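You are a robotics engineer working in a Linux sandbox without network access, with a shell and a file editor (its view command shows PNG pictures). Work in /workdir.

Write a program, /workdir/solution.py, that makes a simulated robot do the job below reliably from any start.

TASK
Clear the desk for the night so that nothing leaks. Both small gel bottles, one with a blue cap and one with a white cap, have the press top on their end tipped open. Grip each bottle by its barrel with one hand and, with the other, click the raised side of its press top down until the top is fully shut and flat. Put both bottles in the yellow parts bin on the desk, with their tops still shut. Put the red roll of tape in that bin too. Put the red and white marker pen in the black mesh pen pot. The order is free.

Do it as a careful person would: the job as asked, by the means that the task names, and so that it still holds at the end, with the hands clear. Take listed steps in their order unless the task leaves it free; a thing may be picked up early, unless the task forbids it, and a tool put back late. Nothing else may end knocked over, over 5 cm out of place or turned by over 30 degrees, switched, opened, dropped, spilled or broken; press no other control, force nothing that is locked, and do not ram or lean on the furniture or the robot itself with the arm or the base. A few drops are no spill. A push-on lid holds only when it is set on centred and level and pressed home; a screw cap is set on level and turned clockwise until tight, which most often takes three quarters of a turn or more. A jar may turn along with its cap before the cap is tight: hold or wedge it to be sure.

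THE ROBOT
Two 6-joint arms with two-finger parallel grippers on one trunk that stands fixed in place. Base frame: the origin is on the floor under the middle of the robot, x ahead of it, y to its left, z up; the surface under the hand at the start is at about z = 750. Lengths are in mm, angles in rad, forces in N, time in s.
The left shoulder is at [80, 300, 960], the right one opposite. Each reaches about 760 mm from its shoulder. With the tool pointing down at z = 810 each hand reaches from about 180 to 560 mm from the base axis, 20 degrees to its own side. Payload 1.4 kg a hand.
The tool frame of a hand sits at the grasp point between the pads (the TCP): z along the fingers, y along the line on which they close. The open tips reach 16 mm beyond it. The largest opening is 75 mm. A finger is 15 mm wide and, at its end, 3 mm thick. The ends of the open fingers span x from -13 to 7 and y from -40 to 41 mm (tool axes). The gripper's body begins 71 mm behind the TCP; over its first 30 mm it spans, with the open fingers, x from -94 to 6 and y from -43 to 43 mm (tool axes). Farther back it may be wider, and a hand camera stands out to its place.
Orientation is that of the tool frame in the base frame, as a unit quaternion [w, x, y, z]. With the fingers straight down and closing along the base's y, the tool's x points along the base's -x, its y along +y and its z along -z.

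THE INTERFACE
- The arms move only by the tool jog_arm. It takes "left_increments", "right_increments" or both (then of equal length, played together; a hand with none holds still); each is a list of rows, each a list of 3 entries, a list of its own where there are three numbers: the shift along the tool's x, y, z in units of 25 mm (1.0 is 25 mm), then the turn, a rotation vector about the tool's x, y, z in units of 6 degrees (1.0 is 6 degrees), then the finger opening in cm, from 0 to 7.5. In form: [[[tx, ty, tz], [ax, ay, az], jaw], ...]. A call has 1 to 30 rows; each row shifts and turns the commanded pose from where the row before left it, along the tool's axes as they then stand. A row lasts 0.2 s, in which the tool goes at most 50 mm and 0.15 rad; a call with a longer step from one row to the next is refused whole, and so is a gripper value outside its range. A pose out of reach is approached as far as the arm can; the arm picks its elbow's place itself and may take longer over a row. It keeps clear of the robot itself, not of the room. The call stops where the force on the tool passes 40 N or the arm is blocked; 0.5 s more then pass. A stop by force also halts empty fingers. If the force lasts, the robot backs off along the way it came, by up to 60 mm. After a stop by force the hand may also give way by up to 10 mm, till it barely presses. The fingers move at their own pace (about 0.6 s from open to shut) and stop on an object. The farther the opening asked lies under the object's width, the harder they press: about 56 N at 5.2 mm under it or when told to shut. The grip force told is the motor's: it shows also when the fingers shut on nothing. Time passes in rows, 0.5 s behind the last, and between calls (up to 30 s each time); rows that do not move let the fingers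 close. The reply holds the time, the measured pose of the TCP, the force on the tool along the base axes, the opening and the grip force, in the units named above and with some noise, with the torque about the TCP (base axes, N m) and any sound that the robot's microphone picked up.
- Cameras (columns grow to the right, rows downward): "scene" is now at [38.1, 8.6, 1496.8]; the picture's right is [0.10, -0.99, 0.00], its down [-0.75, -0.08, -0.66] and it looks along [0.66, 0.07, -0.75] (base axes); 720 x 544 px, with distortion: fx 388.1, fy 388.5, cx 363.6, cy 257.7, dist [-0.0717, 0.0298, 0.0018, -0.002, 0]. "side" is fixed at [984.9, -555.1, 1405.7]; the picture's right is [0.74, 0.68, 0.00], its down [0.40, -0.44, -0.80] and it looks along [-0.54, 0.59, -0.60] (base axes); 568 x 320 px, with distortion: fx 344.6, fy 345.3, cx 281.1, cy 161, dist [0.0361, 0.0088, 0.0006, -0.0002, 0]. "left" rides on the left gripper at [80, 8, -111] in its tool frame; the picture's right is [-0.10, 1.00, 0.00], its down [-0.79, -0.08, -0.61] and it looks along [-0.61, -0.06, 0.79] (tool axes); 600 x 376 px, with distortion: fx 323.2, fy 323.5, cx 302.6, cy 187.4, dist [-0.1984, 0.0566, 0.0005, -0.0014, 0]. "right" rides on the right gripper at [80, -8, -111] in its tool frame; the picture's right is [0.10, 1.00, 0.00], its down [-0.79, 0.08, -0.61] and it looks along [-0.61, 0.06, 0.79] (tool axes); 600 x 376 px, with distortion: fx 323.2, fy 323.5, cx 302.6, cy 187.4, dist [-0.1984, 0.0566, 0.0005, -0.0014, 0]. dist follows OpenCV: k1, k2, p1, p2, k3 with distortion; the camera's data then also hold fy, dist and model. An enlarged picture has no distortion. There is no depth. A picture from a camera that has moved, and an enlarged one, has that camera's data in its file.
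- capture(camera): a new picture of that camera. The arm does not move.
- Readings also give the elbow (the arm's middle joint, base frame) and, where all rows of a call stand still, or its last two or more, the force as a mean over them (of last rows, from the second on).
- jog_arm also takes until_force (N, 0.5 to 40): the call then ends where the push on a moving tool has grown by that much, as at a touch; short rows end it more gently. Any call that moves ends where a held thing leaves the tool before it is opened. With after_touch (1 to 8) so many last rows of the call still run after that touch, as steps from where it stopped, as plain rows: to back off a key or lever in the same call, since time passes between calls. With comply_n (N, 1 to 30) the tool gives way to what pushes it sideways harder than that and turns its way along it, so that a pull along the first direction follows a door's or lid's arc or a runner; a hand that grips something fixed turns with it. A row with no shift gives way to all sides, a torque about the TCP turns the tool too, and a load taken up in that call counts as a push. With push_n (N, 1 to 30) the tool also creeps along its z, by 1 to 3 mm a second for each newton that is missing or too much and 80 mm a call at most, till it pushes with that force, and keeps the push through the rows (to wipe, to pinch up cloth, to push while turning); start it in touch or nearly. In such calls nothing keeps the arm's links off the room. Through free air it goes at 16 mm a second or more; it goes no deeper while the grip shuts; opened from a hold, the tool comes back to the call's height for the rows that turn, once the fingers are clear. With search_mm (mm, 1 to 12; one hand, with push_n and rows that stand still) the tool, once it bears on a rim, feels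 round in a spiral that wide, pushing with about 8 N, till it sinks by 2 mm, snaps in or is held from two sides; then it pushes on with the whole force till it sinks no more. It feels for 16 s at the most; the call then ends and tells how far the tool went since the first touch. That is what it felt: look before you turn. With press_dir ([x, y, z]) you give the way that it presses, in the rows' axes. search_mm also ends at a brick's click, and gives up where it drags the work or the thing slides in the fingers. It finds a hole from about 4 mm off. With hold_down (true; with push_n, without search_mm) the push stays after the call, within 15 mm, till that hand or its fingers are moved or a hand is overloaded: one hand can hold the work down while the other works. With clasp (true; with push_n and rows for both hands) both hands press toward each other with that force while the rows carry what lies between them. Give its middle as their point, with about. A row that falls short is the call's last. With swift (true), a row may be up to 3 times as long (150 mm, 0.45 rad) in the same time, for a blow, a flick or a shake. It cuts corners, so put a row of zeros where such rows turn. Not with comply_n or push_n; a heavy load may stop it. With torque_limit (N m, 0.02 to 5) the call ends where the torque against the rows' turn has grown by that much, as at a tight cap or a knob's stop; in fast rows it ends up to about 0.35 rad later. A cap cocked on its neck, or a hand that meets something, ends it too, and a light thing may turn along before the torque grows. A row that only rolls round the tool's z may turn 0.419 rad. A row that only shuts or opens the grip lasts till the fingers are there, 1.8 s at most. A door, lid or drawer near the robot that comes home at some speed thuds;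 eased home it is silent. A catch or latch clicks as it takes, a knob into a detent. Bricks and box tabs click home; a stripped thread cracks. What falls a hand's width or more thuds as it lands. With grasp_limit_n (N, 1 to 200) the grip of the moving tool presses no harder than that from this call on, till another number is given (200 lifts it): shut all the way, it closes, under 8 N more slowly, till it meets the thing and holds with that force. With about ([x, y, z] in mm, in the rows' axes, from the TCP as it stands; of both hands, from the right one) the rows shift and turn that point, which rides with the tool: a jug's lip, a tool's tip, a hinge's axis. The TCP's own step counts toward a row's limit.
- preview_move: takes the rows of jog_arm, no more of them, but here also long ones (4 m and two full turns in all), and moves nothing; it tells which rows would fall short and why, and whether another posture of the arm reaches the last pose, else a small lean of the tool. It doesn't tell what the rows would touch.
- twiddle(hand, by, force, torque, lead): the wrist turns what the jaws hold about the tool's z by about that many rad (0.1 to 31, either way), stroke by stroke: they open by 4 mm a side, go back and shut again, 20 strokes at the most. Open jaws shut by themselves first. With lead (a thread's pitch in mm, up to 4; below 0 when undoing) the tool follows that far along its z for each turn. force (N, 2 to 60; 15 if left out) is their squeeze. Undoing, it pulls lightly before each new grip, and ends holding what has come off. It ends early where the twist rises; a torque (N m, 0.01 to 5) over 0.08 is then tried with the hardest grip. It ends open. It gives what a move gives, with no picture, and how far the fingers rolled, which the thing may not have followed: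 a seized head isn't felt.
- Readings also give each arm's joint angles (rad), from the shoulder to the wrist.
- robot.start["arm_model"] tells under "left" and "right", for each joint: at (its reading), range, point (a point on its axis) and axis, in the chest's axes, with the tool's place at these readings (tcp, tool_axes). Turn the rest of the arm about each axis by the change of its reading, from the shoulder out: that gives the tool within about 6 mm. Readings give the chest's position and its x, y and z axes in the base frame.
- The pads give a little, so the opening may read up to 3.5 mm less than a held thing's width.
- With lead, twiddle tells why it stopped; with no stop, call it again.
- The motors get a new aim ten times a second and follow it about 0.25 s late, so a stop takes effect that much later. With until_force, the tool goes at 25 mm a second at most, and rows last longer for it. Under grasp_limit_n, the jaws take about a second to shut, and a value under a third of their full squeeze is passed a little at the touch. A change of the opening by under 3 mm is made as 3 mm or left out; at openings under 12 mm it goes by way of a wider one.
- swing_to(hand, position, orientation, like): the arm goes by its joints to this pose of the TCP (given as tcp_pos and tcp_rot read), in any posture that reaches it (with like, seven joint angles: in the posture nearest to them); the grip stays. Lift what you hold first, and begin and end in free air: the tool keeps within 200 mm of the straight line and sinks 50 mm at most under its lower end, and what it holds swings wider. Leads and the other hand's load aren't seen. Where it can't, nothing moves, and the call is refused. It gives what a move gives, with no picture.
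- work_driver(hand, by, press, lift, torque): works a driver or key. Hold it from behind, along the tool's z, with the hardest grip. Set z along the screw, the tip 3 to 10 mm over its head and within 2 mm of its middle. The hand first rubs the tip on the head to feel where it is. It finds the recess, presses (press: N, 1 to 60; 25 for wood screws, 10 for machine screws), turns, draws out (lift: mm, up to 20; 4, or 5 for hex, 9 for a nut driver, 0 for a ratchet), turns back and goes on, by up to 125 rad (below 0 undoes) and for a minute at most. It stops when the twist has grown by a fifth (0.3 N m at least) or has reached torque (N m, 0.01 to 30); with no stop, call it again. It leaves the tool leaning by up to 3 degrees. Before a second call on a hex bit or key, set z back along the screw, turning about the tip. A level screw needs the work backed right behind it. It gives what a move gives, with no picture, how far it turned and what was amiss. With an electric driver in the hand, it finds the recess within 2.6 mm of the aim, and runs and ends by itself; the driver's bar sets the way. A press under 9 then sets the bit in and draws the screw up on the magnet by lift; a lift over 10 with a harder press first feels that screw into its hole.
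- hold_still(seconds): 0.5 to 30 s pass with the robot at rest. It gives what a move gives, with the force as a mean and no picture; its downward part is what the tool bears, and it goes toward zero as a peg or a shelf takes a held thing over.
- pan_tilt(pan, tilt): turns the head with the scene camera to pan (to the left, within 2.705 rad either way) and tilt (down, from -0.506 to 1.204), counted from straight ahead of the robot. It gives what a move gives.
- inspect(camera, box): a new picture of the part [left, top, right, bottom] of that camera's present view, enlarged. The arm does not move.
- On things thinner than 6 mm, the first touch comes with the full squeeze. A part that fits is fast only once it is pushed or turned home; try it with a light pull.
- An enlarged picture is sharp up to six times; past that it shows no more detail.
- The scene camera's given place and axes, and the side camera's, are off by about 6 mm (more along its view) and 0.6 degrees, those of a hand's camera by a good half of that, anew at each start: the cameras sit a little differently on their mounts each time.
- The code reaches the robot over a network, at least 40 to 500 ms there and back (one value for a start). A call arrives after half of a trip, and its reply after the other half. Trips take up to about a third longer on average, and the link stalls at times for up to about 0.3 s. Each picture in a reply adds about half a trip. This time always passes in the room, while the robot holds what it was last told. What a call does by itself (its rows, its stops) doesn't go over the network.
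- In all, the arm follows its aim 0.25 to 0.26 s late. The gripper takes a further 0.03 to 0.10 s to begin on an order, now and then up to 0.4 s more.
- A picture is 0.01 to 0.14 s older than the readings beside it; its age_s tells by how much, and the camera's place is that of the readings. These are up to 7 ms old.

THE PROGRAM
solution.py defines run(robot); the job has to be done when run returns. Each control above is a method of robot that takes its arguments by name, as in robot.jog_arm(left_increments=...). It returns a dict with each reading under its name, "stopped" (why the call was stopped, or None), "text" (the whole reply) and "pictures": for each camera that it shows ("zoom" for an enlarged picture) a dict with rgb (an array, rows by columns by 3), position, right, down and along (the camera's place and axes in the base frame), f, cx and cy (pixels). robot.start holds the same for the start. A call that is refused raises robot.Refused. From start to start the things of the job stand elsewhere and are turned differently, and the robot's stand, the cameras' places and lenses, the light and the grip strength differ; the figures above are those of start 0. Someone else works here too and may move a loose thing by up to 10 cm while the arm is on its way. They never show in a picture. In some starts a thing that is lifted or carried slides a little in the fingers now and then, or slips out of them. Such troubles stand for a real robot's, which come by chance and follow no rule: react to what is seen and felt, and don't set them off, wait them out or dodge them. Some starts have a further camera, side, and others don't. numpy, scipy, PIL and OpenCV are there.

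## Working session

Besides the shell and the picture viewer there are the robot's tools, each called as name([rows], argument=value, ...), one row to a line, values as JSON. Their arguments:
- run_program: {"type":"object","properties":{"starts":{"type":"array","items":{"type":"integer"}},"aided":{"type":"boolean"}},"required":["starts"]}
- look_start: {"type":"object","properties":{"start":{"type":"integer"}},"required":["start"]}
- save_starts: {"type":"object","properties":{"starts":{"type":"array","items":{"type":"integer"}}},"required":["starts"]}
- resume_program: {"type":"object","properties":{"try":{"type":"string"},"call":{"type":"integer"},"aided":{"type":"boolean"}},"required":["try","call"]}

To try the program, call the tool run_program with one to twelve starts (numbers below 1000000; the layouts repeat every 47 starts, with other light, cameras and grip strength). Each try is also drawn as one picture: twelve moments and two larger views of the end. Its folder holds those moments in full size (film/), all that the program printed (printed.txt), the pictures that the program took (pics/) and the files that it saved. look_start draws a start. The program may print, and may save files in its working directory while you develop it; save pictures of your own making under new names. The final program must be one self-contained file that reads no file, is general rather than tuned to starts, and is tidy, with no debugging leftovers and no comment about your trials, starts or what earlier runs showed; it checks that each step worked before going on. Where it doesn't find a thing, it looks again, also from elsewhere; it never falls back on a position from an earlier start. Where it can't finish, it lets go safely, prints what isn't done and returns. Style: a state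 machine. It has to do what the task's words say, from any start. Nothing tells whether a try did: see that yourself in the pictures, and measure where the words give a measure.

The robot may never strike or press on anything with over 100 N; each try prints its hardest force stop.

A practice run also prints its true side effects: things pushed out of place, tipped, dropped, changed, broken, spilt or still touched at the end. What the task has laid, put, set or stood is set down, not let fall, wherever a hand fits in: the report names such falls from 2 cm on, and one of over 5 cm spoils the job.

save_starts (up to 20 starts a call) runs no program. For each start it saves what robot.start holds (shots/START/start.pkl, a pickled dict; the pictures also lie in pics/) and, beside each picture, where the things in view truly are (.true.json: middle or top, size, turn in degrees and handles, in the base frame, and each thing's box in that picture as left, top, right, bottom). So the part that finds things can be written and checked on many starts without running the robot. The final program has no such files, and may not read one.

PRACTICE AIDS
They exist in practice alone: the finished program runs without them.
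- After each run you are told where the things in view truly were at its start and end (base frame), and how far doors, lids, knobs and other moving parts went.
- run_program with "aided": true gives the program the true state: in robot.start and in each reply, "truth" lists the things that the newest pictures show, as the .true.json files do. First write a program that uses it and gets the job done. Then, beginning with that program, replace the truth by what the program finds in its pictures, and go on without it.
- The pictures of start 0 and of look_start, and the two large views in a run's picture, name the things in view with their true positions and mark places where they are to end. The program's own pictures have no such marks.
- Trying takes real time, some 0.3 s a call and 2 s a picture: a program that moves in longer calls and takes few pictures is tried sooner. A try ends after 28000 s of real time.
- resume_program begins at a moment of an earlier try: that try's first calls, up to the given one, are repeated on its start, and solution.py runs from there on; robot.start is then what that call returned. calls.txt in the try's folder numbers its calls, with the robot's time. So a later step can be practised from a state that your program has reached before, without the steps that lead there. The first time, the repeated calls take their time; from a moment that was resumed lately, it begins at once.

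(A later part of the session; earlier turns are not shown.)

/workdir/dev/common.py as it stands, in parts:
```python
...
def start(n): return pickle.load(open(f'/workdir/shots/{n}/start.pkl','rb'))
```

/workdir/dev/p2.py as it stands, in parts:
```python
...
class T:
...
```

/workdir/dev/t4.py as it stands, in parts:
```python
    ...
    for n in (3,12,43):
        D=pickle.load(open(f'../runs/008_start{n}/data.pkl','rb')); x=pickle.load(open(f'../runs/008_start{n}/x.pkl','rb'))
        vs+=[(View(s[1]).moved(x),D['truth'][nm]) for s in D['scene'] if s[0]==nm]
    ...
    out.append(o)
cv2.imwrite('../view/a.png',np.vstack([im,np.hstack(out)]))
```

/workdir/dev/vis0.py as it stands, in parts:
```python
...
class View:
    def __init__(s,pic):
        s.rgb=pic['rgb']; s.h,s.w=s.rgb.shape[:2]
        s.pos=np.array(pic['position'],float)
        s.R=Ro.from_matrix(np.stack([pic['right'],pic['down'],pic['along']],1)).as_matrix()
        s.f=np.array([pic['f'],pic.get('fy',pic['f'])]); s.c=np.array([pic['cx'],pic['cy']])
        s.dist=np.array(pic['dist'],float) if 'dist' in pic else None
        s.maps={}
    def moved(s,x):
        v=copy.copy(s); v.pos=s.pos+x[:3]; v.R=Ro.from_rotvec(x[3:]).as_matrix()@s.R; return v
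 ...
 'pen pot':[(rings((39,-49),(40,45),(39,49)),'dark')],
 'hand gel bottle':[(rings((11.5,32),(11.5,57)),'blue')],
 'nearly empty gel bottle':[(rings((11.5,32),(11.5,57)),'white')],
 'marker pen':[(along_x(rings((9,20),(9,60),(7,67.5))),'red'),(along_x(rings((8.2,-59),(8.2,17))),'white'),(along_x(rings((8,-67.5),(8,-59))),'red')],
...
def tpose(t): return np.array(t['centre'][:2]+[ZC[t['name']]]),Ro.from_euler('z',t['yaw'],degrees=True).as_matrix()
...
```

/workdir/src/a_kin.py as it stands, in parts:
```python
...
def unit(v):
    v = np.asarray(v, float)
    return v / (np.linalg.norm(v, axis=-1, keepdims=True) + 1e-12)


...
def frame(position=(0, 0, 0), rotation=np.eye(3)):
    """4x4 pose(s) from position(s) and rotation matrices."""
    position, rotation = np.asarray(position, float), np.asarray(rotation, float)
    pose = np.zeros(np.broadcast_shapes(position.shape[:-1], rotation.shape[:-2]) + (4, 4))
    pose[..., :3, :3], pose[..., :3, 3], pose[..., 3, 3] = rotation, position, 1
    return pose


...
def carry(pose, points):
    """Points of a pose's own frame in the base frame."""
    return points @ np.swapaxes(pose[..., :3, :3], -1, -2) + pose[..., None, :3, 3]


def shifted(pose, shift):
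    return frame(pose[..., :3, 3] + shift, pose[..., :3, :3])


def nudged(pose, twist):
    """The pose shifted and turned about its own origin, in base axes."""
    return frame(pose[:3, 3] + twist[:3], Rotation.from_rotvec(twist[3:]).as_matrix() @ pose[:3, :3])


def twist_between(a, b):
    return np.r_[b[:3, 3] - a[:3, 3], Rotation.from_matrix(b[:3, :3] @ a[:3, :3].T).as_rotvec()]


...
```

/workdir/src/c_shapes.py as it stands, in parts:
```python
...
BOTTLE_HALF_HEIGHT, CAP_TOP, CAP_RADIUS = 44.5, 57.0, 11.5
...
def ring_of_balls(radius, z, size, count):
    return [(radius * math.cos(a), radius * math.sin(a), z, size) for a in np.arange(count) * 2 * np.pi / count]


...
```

View /workdir/view/a.png

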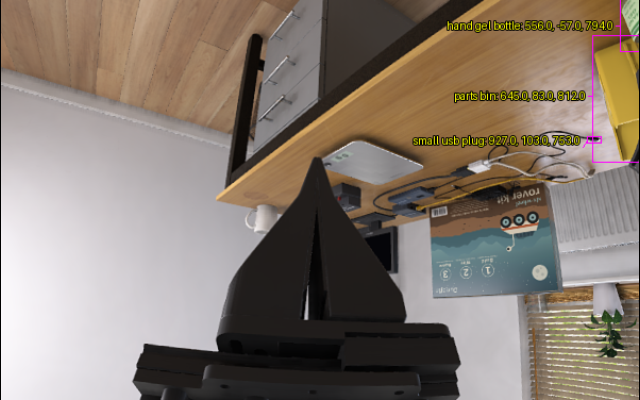

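```bash
cd /workdir; ls runs/013_start3/film; tail -12 runs/013_start3/calls.txt | tr '\n' ';'; python3 -c "
import cv2,glob,numpy as np
f=sorted(glob.glob('runs/013_start3/film/*'))[-2:]
im=cv2.imread('runs/013_start3/film.png')
a=[cv2.resize(cv2.imread(x),(640,480)) for x in f]; cv2.imwrite('view/a.png',np.hstack(a))"
```

```text
00_0s.png
01_6s.png
02_23s.png
03_28s.png
04_41s.png
05_46s.png
06_56s.png
07_62s.png
08_73s.png
09_80s.png
10_100s.png
11_101s.png
52 73.4 s jog_arm;53 74.6 s jog_arm;54 75.8 s jog_arm;55 79.5 s jog_arm;56 92.1 s jog_arm;57 93.6 s jog_arm;58 94.4 s jog_arm;59 95.2 s jog_arm;60 96.0 s jog_arm;61 96.8 s jog_arm;62 100.2 s jog_arm;63 101.0 s swing_to;
```

View /workdir/view/a.png

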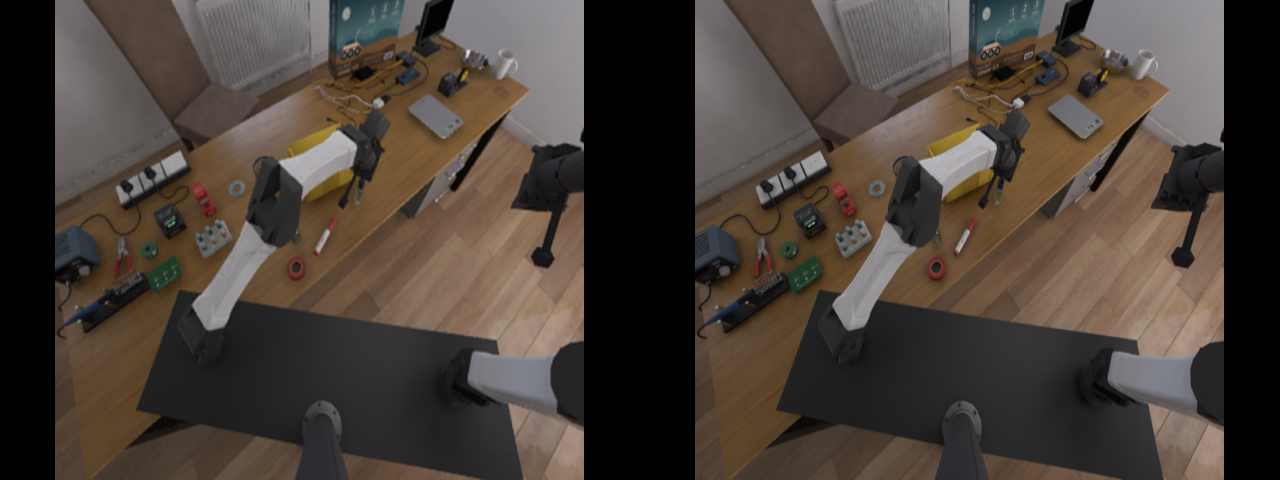

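```bash
cd /workdir; cat > src/d_vision.py <<'EOF'

# ------------------------------------------------------------------- vision

def ramp(x, zero, one):
    return np.clip((x - zero) / (one - zero), 0, 1)


class View:
    """A picture with its lens, the camera pose as read, and soft colour maps."""

    def __init__(self, picture, camera, joints=None):
        self.camera, self.joints, self.rgb = camera, joints, picture["rgb"]
        axes = np.stack([picture["right"], picture["down"], picture["along"]], 1)
        self.read = frame(picture["position"], Rotation.from_matrix(axes).as_matrix())
        self.pose = self.read
        self.focal = np.array([picture["f"], picture.get("fy", picture["f"])])
        self.centre = np.array([picture["cx"], picture["cy"]])
        self.distortion = picture.get("dist")
        self.size = np.array(self.rgb.shape[1::-1])
        self.open = np.ones(self.rgb.shape[:2], np.float32)
        hsv = cv2.cvtColor(cv2.GaussianBlur(self.rgb.astype(np.float32) / 255, (0, 0), 0.8), cv2.COLOR_RGB2HSV)
        hue, sat, val = (hsv[..., 0] + 60) % 360 - 60, hsv[..., 1], hsv[..., 2]
        self.colours = {
            "red": ramp(hue, 20, 10) * ramp(hue, -40, -25) * ramp(sat, 0.25, 0.42) * ramp(val, 0.08, 0.14),
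            "yellow": ramp(sat * hue / 60, 0.34, 0.46) * ramp(hue, 33, 38) * ramp(hue, 70, 60) * ramp(val, 0.1, 0.16),
            "blue": ramp(hue, 215, 230) * ramp(hue, 299, 280) * ramp(sat, 0.12, 0.26),
            "white": ramp(sat, 0.36, 0.2) * ramp(val, 0.22, 0.32),
            "dark": ramp(sat, 0.45, 0.25) * ramp(val, 0.36, 0.26),
            "green": ramp(hue, 50, 70) * ramp(hue, 170, 150) * ramp(sat, 0.08, 0.16),
            "wood": ramp(hue, 10, 17) * ramp(hue, 50, 42) * ramp(sat, 0.14, 0.24) * ramp(val, 0.08, 0.13),
        }

    def depth(self, points):
        return (points - self.pose[:3, 3]) @ self.pose[:3, 2]

    def project(self, points):
        d = (points - self.pose[:3, 3]) @ self.pose[:3, :3]
        z = np.maximum(d[..., 2], 1.0)
        x, y = d[..., 0] / z, d[..., 1] / z
        if self.distortion is not None:
            k1, k2, p1, p2, k3 = self.distortion
            r2 = np.minimum(x * x + y * y, 2.0)
            k = 1 + r2 * (k1 + r2 * (k2 + r2 * k3))
            x, y = x * k + 2 * p1 * x * y + p2 * (r2 + 2 * x * x), y * k + p1 * (r2 + 2 * y * y) + 2 * p2 * x * y
        return np.stack([x, y], -1) * self.focal + self.centre

    def sample(self, image, pixels, order=1):
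        return map_coordinates(image, [pixels[..., 1], pixels[..., 0]], order=order, mode="nearest")

    def shows(self, pixels):
        """Which pixels lie in the picture and are not covered by the robot."""
        inside = ((pixels > 2) & (pixels < self.size - 3)).all(-1)
        return inside & (self.sample(self.open, pixels, 0) > 0.5)

    def cover(self, points):
        """Mark the outline of a convex body as covered."""
        points = points[self.depth(points) > 15]
        if len(points) > 2:
            pixels = np.clip(self.project(points), -4000, 4000).astype(np.int32)
            cv2.fillConvexPoly(self.open, cv2.convexHull(pixels), 0.0)


def discs(*rings, count=32):
    return np.array([ball[:3] for radius, z in rings for ball in ring_of_balls(radius, z, 0, count)])


def rod(*rings):
    return discs(*rings)[:, [2, 0, 1]]


def block(xs, ys, zs):
    return np.array([[x, y, z] for x in xs for y in ys for z in zs], float)


def bin_wall(bottom, top):
    return np.vstack([block(*bottom, [-62.5]), block(*top)])


def finger(sign, jaw, profile, grow=0.0):
    return np.vstack([block((7 + grow, edge - grow), sign * np.array([jaw / 2 - grow, jaw / 2 + thick + grow]), [z + grow])
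                      for z, edge, thick in profile])


CAP = discs((CAP_RADIUS, 32), (CAP_RADIUS, CAP_TOP))
OUTLINES = {
    "blue bottle": [(CAP, "blue")],
    "white bottle": [(CAP, "white")],
    "tape": [(discs((31, -9.5), (31, 9.5)), "red")],
    "marker": [(rod((9, 20), (9, 62), (7, 67.5)), "red"), (rod((8.5, -59), (8.5, 17)), "white"),
               (rod((8.5, -67.5), (8.5, -59)), "red")],
    "pot": [(discs((40, -49), (40, 49)), "dark")],
    "bin": [(bin_wall(((66 * s, 69 * s), (-114, 114)), ((70 * s, 73 * s), (-117, 117), [62.5])), "yellow") for s in (1, -1)]
    + [(bin_wall(((-69, 69), (111, 114)), ((-73, 73), (114, 117), [62.5])), "yellow"),
       (bin_wall(((-69, 69), (-111, -114)), ((-71, 71), (-112, -115), [3])), "yellow"),
       (block((-69, 69), (-114, 114), (-62.5, -58)), "yellow")],
}
LABELS = {1: (block((-15, 15), (9, 12.5), (-37, 19)), "white"), -1: (block((-13, 13), (-9.5, -12.5), (-33, 16)), "green")}
FINGER_ENDS = ((16, -6, 3), (0, -21, 9), (-20, -41, 17))


def outline(view, parts, pose, most=90):
    """Points of the parts' outlines in their own frame, outward directions in the picture, and colours."""
    hulls = []
    for points, colour in parts:
        pixels = view.project(carry(pose, points)).astype(np.float32)
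        order = cv2.convexHull(pixels, returnPoints=False)[:, 0]
        order = np.r_[order, order[0]]
        edges = np.diff(pixels[order], axis=0)
        hulls.append((points[order], pixels[order], unit(edges[:, ::-1] * [1, -1]), np.linalg.norm(edges, axis=1) + 1e-9))
    spacing = max(sum(hull[3].sum() for hull in hulls) / (most * len(parts) ** 0.5), 2.0)
    found = []
    for i, (points, pixels, normals, lengths) in enumerate(hulls):
        ends = np.r_[0, np.cumsum(lengths)]
        way = np.arange(0, ends[-1], spacing)
        edge = np.minimum(np.searchsorted(ends, way, side="right") - 1, len(lengths) - 1)
        spots = points[edge] + np.diff(points, axis=0)[edge] * ((way - ends[edge]) / lengths[edge])[:, None]
        beyond = view.project(carry(pose, spots)) + 2 * normals[edge]
        keep = np.ones(len(spots), bool)
        for j, other in enumerate(hulls):
            if j != i and parts[j][1] == parts[i][1]:
                keep &= ((beyond[:, None] - other[1][:-1]) * other[2]).sum(-1).max(1) > 0
        found.append((spots[keep], normals[edge][keep], np.full(keep.sum(), parts[i][1])))
    return [np.concatenate(column) for column in zip(*found)]


def nearest_edges(view, pixels, normals, colours, reach):
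    """Along each normal, how far off the colour ends, and how clearly."""
    half = 3
    offsets = np.arange(-reach - half, reach + half + 1)
    profile = np.zeros((len(pixels), len(offsets)))
    for colour in set(colours):
        i = colours == colour
        profile[i] = view.sample(view.colours[colour], pixels[i, None] + normals[i, None] * offsets[:, None])
    windows = np.lib.stride_tricks.sliding_window_view(profile, 2 * half + 1, axis=1)
    contrast = windows @ np.r_[np.ones(half), 0, -np.ones(half)] / half
    best = np.argmax(contrast * (1 - 0.3 * np.abs(offsets[half:-half]) / reach), 1)
    rows = np.arange(len(best))
    fall = np.maximum(-np.diff(windows[rows, best], axis=1), 0) ** 2
    return best - reach + fall @ (np.arange(2 * half) - half + 0.5) / (fall.sum(1) + 1e-9), contrast[rows, best]


class Fit:
    """A model's outline fitted to a picture.

    twist is the measured change from the expected pose and noise its covariance; share tells how
    much of the outline is in sight, quality how much of that lies on an edge of the right colour.
    """

    def __init__(self, view, parts, expected, start, leeway, in_sight, slack=5.0):
        self.pose, self.quality, self.share = start, 0.0, 0.0
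        scale = view.focal[0] / max(view.depth(start[:3, 3]), 50)
        stiffness = np.linalg.inv(leeway)
        twist = twist_between(expected, start)
        for reach in np.maximum(np.array([1, 0.6, 0.35, 0.2]) * slack * scale, 2.5):
            spots, normals, colours = outline(view, parts, self.pose)
            points = carry(self.pose, spots)
            pixels = view.project(points)
            seen = in_sight(points, pixels)
            offset, contrast = nearest_edges(view, pixels, normals, colours, int(reach + 0.5))
            edges = pixels + normals * offset[:, None]
            trust = np.where(seen & (contrast > 0.25) & view.shows(edges), np.minimum(contrast, 0.7) / 0.7, 0)
            if np.count_nonzero(trust) < 8:
                return
            for _ in range(3):
                points = carry(self.pose, spots)
                pixels = view.project(points)
                error = ((edges - pixels) * normals).sum(1)
                slope = ((view.project(points[:, None] + 0.1 * np.eye(3)) - pixels[:, None]) * normals[:, None]).sum(-1) / 0.1
                slope = np.c_[slope, np.cross(points - self.pose[:3, 3], slope)]
                weight = trust / (1 + (error / max(reach / 3, 0.6 * scale)) ** 2) * 25 / len(spots) / max(0.7, 0.3 * scale) ** 2
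                information, pull = (slope.T * weight) @ slope, (slope.T * weight) @ (error + slope @ twist)
                twist = np.linalg.solve(information + stiffness, pull)
                self.pose = nudged(expected, twist)
        self.share = seen.mean()
        self.quality = ((trust > 0) & (np.abs(error) < max(1.3, 1.3 * scale))).sum() / seen.sum()
        vague = np.diag(np.repeat([1 / 200 ** 2, 1 / 2 ** 2], 3))
        self.noise = np.linalg.inv(information + vague)
        self.twist = self.noise @ (pull + vague @ twist)


def sweep(view, parts, postures, centre, radius, step):
    """Slide a model, in each of its postures, over the desk; returns (score, pose), best first."""
    tile = 72.0 if view.camera != "scene" else 144.0
    tiles = int(np.ceil(2 * radius / tile))
    tile = 2 * radius / tiles
    cells = np.linspace(-tile / 2, tile / 2, int(tile / step) + 2)
    shifts = block(cells, cells, [0])
    middles = (np.arange(tiles) - (tiles - 1) / 2) * tile
    found = []
    for middle in block(centre[0] + middles, centre[1] + middles, [0]):
        for posture in postures:
            pose = shifted(posture, middle)
            key = view.project(carry(pose, parts[0][0].mean(0)[None]) + shifts)
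            likely = (view.sample(view.colours[parts[0][1]], key, 0) > 0.3) | (len(parts[0][0]) == 64 and parts[0][1] != "blue" and parts[0][1] != "white")
            likely &= ((key > 0) & (key < view.size)).all(1) & (view.depth(pose[:3, 3] + shifts) > 70)
            if not likely.any():
                continue
            spots, normals, colours = outline(view, parts, pose, 28)
            across = 0.8 * step * normals @ view.pose[:3, :2].T
            points = carry(pose, spots) + shifts[likely, None]
            inner, outer = view.project(points - across), view.project(points + across)
            seen = view.shows(inner) & view.shows(outer)
            contrast = np.zeros(seen.shape)
            for colour in set(colours):
                i, image = colours == colour, view.colours[colour]
                contrast[:, i] = view.sample(image, inner[:, i], 0) - view.sample(image, outer[:, i], 0)
            score = (contrast * seen).sum(1) / (0.8 * seen.sum(1) + 0.2 * len(spots))
            found.append((score.max(), shifted(pose, shifts[likely][score.argmax()])))
    return sorted(found, key=lambda item: -item[0])

EOF
cd dev; cat > crops.py <<'EOF'
import pickle,cv2,numpy as np
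from vis0 import *
ims=[]
def crop(v,t):
    p,R=tpose(t); d=(p-v.pos)@v.R; u=v.project(p+[0,0,6]); s=v.f[0]/d[2]*62
    if d[2]<80 or not(s*.5<u[0]<v.w-s*.5 and s*.5<u[1]<v.h-s*.5): return
    up=v.project(p+[0,0,20])-v.project(p); ang=np.degrees(np.arctan2(up[0],-up[1]))
    M=cv2.getRotationMatrix2D(tuple(u),ang,90/s); M[:,2]+=np.array([55,90])-u
    im=cv2.warpAffine(v.rgb[...,::-1],M,(110,180),flags=cv2.INTER_CUBIC)
    l=R.T@(v.pos-p); cv2.putText(im,'%d e%d'%(np.degrees(np.arctan2(l[1],l[0])),np.degrees(np.arcsin(l[2]/np.linalg.norm(l)))),(2,12),0,.42,(0,255,0)); return im
for nm in ('hand gel bottle','nearly empty gel bottle'):
    L=[]
    for n in (3,12,43):
        D=pickle.load(open(f'../runs/008_start{n}/data.pkl','rb')); x=pickle.load(open(f'../runs/008_start{n}/x.pkl','rb'))
        L+=[crop(View(p).moved(x),D['truth'][nm]) for k,p,t in D['scene'] if k in (nm,'wide')]
    for f in ('3left','3right','12left','12right','43left'):
        for n,h,o,th,x in pickle.load(open(f'pose_{f}.pkl','rb'))[::2]: L.append(crop(View(o['pic']).moved(x),th[nm]))
    L=[l for l in L if l is not None][:24]; L+=[0*L[0]]*(24-len(L)); ims+=[np.hstack(L[:12]),np.hstack(L[12:])]
cv2.imwrite('../view/a.png',np.vstack(ims))
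EOF
python3 crops.py
```

```text
(no output)
```

View /workdir/view/a.png

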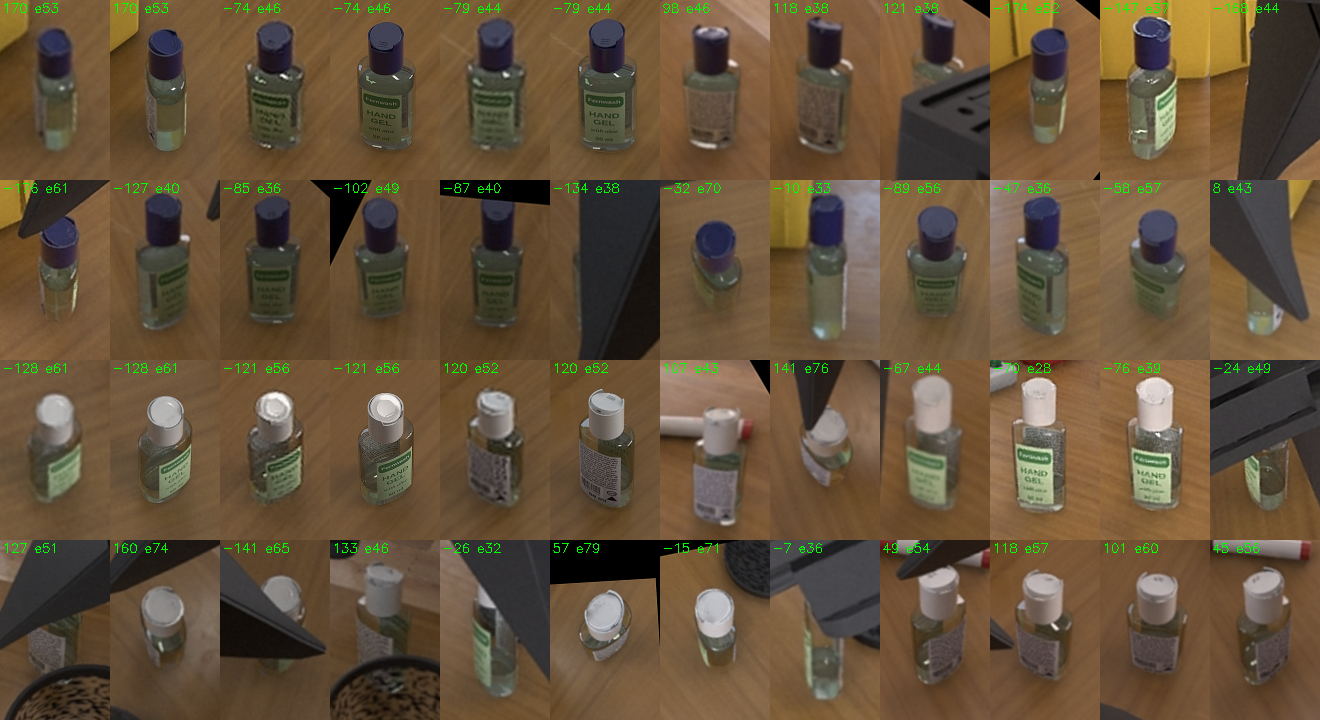

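```bash
cd /workdir; ls; ls src dev runs; cat src/a_kin.py src/b_arm.py
```

```text
dev
pics
runs
shots
solution.py
src
start0
view
dev:
X.pkl
camerr.py
colstat.py
common.py
crops.py
dr.py
e2.py
e3.py
e4.py
e5.py
fake.py
feas.py
grid.py
kin.py
mont.py
mv.py
p1.py
p2.py
pose_12left.pkl
pose_12right.pkl
pose_3left.pkl
pose_3right.pkl
pose_43left.pkl
ps.py
recs.pkl
summ.py
t1.py
t2.py
t3.py
t4.py
tab.py
tab2.py
tk.py
vis0.py

runs:
004_start0
005_start5
006_start0
007_start22
008_start12
008_start3
008_start43
009_start1
010_start3
011_start3
012_start3
013_start3

src:
a_kin.py
b_arm.py
c_shapes.py
d_vision.py
f_plan.py
import copy
import math

import cv2
import numpy as np
from scipy.ndimage import map_coordinates
from scipy.spatial.distance import cdist
from scipy.spatial.transform import Rotation

DESK = 750.0
UP = np.array([0.0, 0.0, 1.0])


class Trouble(Exception):
    """A step did not work out; the state machine decides what to do next."""


# ---------------------------------------------------------------- geometry

def unit(v):
    v = np.asarray(v, float)
    return v / (np.linalg.norm(v, axis=-1, keepdims=True) + 1e-12)


def wrap(angle):
    return (angle + np.pi) % (2 * np.pi) - np.pi


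def frame(position=(0, 0, 0), rotation=np.eye(3)):
    """4x4 pose(s) from position(s) and rotation matrices."""
    position, rotation = np.asarray(position, float), np.asarray(rotation, float)
    pose = np.zeros(np.broadcast_shapes(position.shape[:-1], rotation.shape[:-2]) + (4, 4))
    pose[..., :3, :3], pose[..., :3, 3], pose[..., 3, 3] = rotation, position, 1
    return pose


def spin(axis, angle):
    """Rotation matrices about the axis "x", "y" or "z"."""
    angle = np.asarray(angle, float)
    i, j, k = {"x": (0, 1, 2), "y": (1, 2, 0), "z": (2, 0, 1)}[axis]
    matrix = np.zeros(angle.shape + (3, 3))
    matrix[..., i, i] = 1
    matrix[..., j, j] = matrix[..., k, k] = np.cos(angle)
    matrix[..., k, j], matrix[..., j, k] = np.sin(angle), -np.sin(angle)
    return matrix


def pointing(heading, pitch, roll=0.0):
    """Tool axes: down, raised by pitch toward heading, then rolled."""
    return spin("z", heading) @ spin("y", np.pi - np.asarray(pitch)) @ spin("z", roll)


def inverse(pose):
    back = np.swapaxes(pose[..., :3, :3], -1, -2)
    return frame(-(back @ pose[..., :3, 3:])[..., 0], back)


def carry(pose, points):
    """Points of a pose's own frame in the base frame."""
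    return points @ np.swapaxes(pose[..., :3, :3], -1, -2) + pose[..., None, :3, 3]


def shifted(pose, shift):
    return frame(pose[..., :3, 3] + shift, pose[..., :3, :3])


def nudged(pose, twist):
    """The pose shifted and turned about its own origin, in base axes."""
    return frame(pose[:3, 3] + twist[:3], Rotation.from_rotvec(twist[3:]).as_matrix() @ pose[:3, :3])


def twist_between(a, b):
    return np.r_[b[:3, 3] - a[:3, 3], Rotation.from_matrix(b[:3, :3] @ a[:3, :3].T).as_rotvec()]


def yaw_of(pose):
    return np.arctan2(pose[..., 1, 0], pose[..., 0, 0])


# -------------------------------------------------------------- kinematics

SIDE = {"left": 1.0, "right": -1.0}
UPPER_ARM, FOREARM, WRIST, HAND, HAND_OFFSET, ELBOW_BEND = 264.0, 252.3, 74.0, 166.3, 44.1, 0.24
JOINT_STOPS = np.array([[-1.7, 1.7], [-1.5, 2.03], [0.38, 3.0],
                        [-1.52, 1.52], [0.25, 2.89], [-2.04, 2.04]])
JOINT_RANGE = JOINT_STOPS + np.outer([0.05, 0.05, 0.09, 0.04, 0.05, 0.05], [1, -1])


def shoulder(side):
    return np.array([60.0, 300.0 * SIDE[side], 960.0])


def joints_for(side, pose):
    """Joint angles for tool pose(s); out of reach, the elbow comes out overstretched."""
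    s = SIDE[side]
    x, y, z = pose[..., :3, 0], pose[..., :3, 1], pose[..., :3, 2]
    d = pose[..., :3, 3] - HAND * z - HAND_OFFSET * x - shoulder(side)
    heading = np.arctan2(d[..., 1], d[..., 0])
    out = np.stack([np.cos(heading), np.sin(heading), 0 * heading], -1)
    across = np.cross(UP, out)
    slope = np.arctan2((z * out).sum(-1), z[..., 2])
    slope = np.where(slope < -1.0, slope + 2 * np.pi, slope)
    r = np.hypot(d[..., 0], d[..., 1]) - 20 - WRIST * np.sin(slope)
    h = d[..., 2] - WRIST * np.cos(slope)
    stretch = (r * r + h * h - UPPER_ARM ** 2 - FOREARM ** 2) / (2 * UPPER_ARM * FOREARM)
    bend = np.arccos(np.clip(stretch, -1, 1)) - 2 * np.maximum(stretch - 1, 0)
    lift = np.arctan2(r, h) - np.arctan2(FOREARM * np.sin(bend), UPPER_ARM + FOREARM * np.cos(bend))
    below = out * np.cos(slope)[..., None] - UP * np.sin(slope)[..., None]
    return np.stack([-s * heading, lift, bend + ELBOW_BEND, slope - lift - bend - ELBOW_BEND,
                     np.pi / 2 + s * np.arcsin(np.clip((z * across).sum(-1), -1, 1)),
                     s * np.arctan2((y * below).sum(-1), (x * below).sum(-1))], -1)


def skeleton(side, q):
    """Tool pose(s), and shoulder, elbow, wrist, hand pivot and wrist motor."""
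    s = SIDE[side]
    q = np.moveaxis(np.asarray(q, float), -1, 0)[..., None]
    out = np.concatenate([np.cos(q[0]), -s * np.sin(q[0]), 0 * q[0]], -1)

    def way(angle):
        return out * np.sin(angle) + UP * np.cos(angle)

    top = shoulder(side) + 20 * out
    elbow = top + UPPER_ARM * way(q[1])
    wrist = elbow + FOREARM * way(q[1] + q[2] - ELBOW_BEND)
    slope = q[1] + q[2] + q[3]
    pivot = wrist + WRIST * way(slope)
    z = way(slope) * np.sin(q[4]) - s * np.cross(UP, out) * np.cos(q[4])
    below = way(slope + np.pi / 2)
    x = below * np.cos(q[5]) - s * np.cross(z, below) * np.sin(q[5])
    pose = frame(pivot + HAND * z + HAND_OFFSET * x, np.stack([x, np.cross(z, x), z], -1))
    return pose, np.stack([top, elbow, wrist, pivot, pivot - 55 * below], -2)


def tool_pose(side, q):
    return skeleton(side, q)[0]


def jacobian(side, q):
    here = tool_pose(side, q)
    return np.stack([twist_between(here, there) for there in tool_pose(side, q + 1e-5 * np.eye(6))], 1) / 1e-5


def joint_room(q):
    """How far the joints are inside their working range (negative: outside)."""
    return np.minimum(q - JOINT_RANGE[:, 0], JOINT_RANGE[:, 1] - q).min(-1)


# --------------------------------------------------------------- arm motion

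STICTION = np.array([0.004, 0.012, 0.012, 0.007, 0.006, 0.004])
MOST_STICTION = np.array([0.009, 0.028, 0.028, 0.018, 0.013, 0.009])
STIFFNESS = np.array([200.0, 200.0, 200.0, 40.0, 40.0, 40.0]) * 1000


class Arm:
    """One arm, steered in true joint angles (readings plus calibrated offsets)."""

    def __init__(self, robot, side, offsets):
        self.robot, self.side, self.offsets = robot, side, offsets
        self.take(robot.start)
        self.jaw = self.width
        self.aim = self.read.copy()
        self.sag = np.zeros(6)

    def take(self, reply):
        self.reply = reply
        self.read = np.delete(np.array(reply[self.side + "_joint angles"], float), 2)
        self.width = reply[self.side + "_grip_width"]

    @property
    def q(self):
        return self.read + self.offsets

    @property
    def pose(self):
        return tool_pose(self.side, self.q)

    def resync(self):
        """Give the controller an absolute aim, so that relative rows start from a known pose."""
        aim = np.clip(self.read, *JOINT_STOPS.T)
        pose = tool_pose(self.side, aim)
        x, y, z, w = Rotation.from_matrix(pose[:3, :3]).as_quat().tolist()
        try:
            self.take(self.robot.swing_to(hand=self.side, position=pose[:3, 3].tolist(),
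                                          orientation=[w, x, y, z], like=np.insert(aim, 2, 0).tolist()))
        except self.robot.Refused as why:
            print('resync refused', why)
        self.aim = aim

    def rows(self, aims):
        """jog_arm rows through the aims, and the aim that each row ends at."""
        rows, ends, last = [], [], self.aim
        for aim in aims:
            for count in range(1, 200):
                steps = np.linspace(last, aim, count + 1)
                poses = tool_pose(self.side, steps)
                moves = inverse(poses[:-1]) @ poses[1:]
                turns = Rotation.from_matrix(moves[:, :3, :3]).as_rotvec()
                if np.linalg.norm(moves[:, :3, 3], axis=1).max() < 48 and np.linalg.norm(turns, axis=1).max() < 0.145:
                    break
            rows += [[(move[:3, 3] / 25).tolist(), (np.degrees(turn) / 6).tolist(), self.jaw / 10]
                     for move, turn in zip(moves, turns)]
            ends += list(steps[1:])
            last = aim
        return rows, ends

    def send(self, aims, **options):
        """Run the aims; returns what the robot said."""
        rows, ends = self.rows(aims)
        said = ""
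        for i in range(0, len(rows), 30):
            self.take(self.robot.jog_arm(**{self.side + "_increments": rows[i:i + 30]}, **options))
            self.aim = ends[min(i + 30, len(rows)) - 1]
            said += self.reply["text"]
            if self.reply["stopped"] or "out of reach" in self.reply["text"]:
                why = self.reply["stopped"] or [l for l in self.reply["text"].split("\n") if "out of reach" in l]
                self.resync()
                raise Trouble(f"the {self.side} arm was stopped: {why}")
        return said

    def lead(self, path):
        """Aims for a path, leading each joint by the friction that it will trail by."""
        aims, last = [], self.q
        lag = np.clip(self.aim - self.read - self.sag, -MOST_STICTION, MOST_STICTION)
        for q in path:
            way = np.sign(q - last)
            pulled = way * np.maximum(STICTION, lag * way)
            lag = lag + np.clip(np.abs(q - last) / 0.002, 0, 1) * (pulled - lag)
            aims.append(np.clip(q - self.offsets + self.sag + lag, *JOINT_STOPS.T))
            last = q
        return aims

    def follow(self, path):
        """Move through free air."""
        self.send(self.lead(path))
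        lag = self.aim - self.read - self.sag
        self.sag += lag - np.clip(lag, -MOST_STICTION, MOST_STICTION)

    def line(self, goal, step=25.0):
        """Joint path of a straight move of the tool."""
        span = twist_between(self.pose, goal)
        count = 1 + int(max(np.linalg.norm(span[:3]), 300 * np.linalg.norm(span[3:])) / step)
        return joints_for(self.side, np.array([nudged(self.pose, span * (i + 1) / count) for i in range(count)]))

    def miss(self, goal):
        span = twist_between(self.pose, goal)
        return max(np.linalg.norm(span[:3]), 80 * np.linalg.norm(span[3:]))

    def glide(self, goal, within=2.0, step=25.0):
        """Go straight to a pose and close in on it; returns the miss that is left."""
        self.follow(self.line(goal, step))
        for _ in range(4):
            if self.miss(goal) <= within:
                break
            self.follow([joints_for(self.side, goal)])
        return self.miss(goal)

    def push(self, force, rows=4):
        """Load the joints so that the tool presses with this force, without sliding aside."""
        extra = jacobian(self.side, self.q)[:3].T @ force / STIFFNESS
        return self.send([self.aim + extra * (i + 1) / rows for i in range(rows)] + [self.aim + extra])

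    def fingers(self, opening, squeeze=200.0):
        self.jaw = opening
        self.send([self.aim] * 2, grasp_limit_n=squeeze)
        return self.width
```

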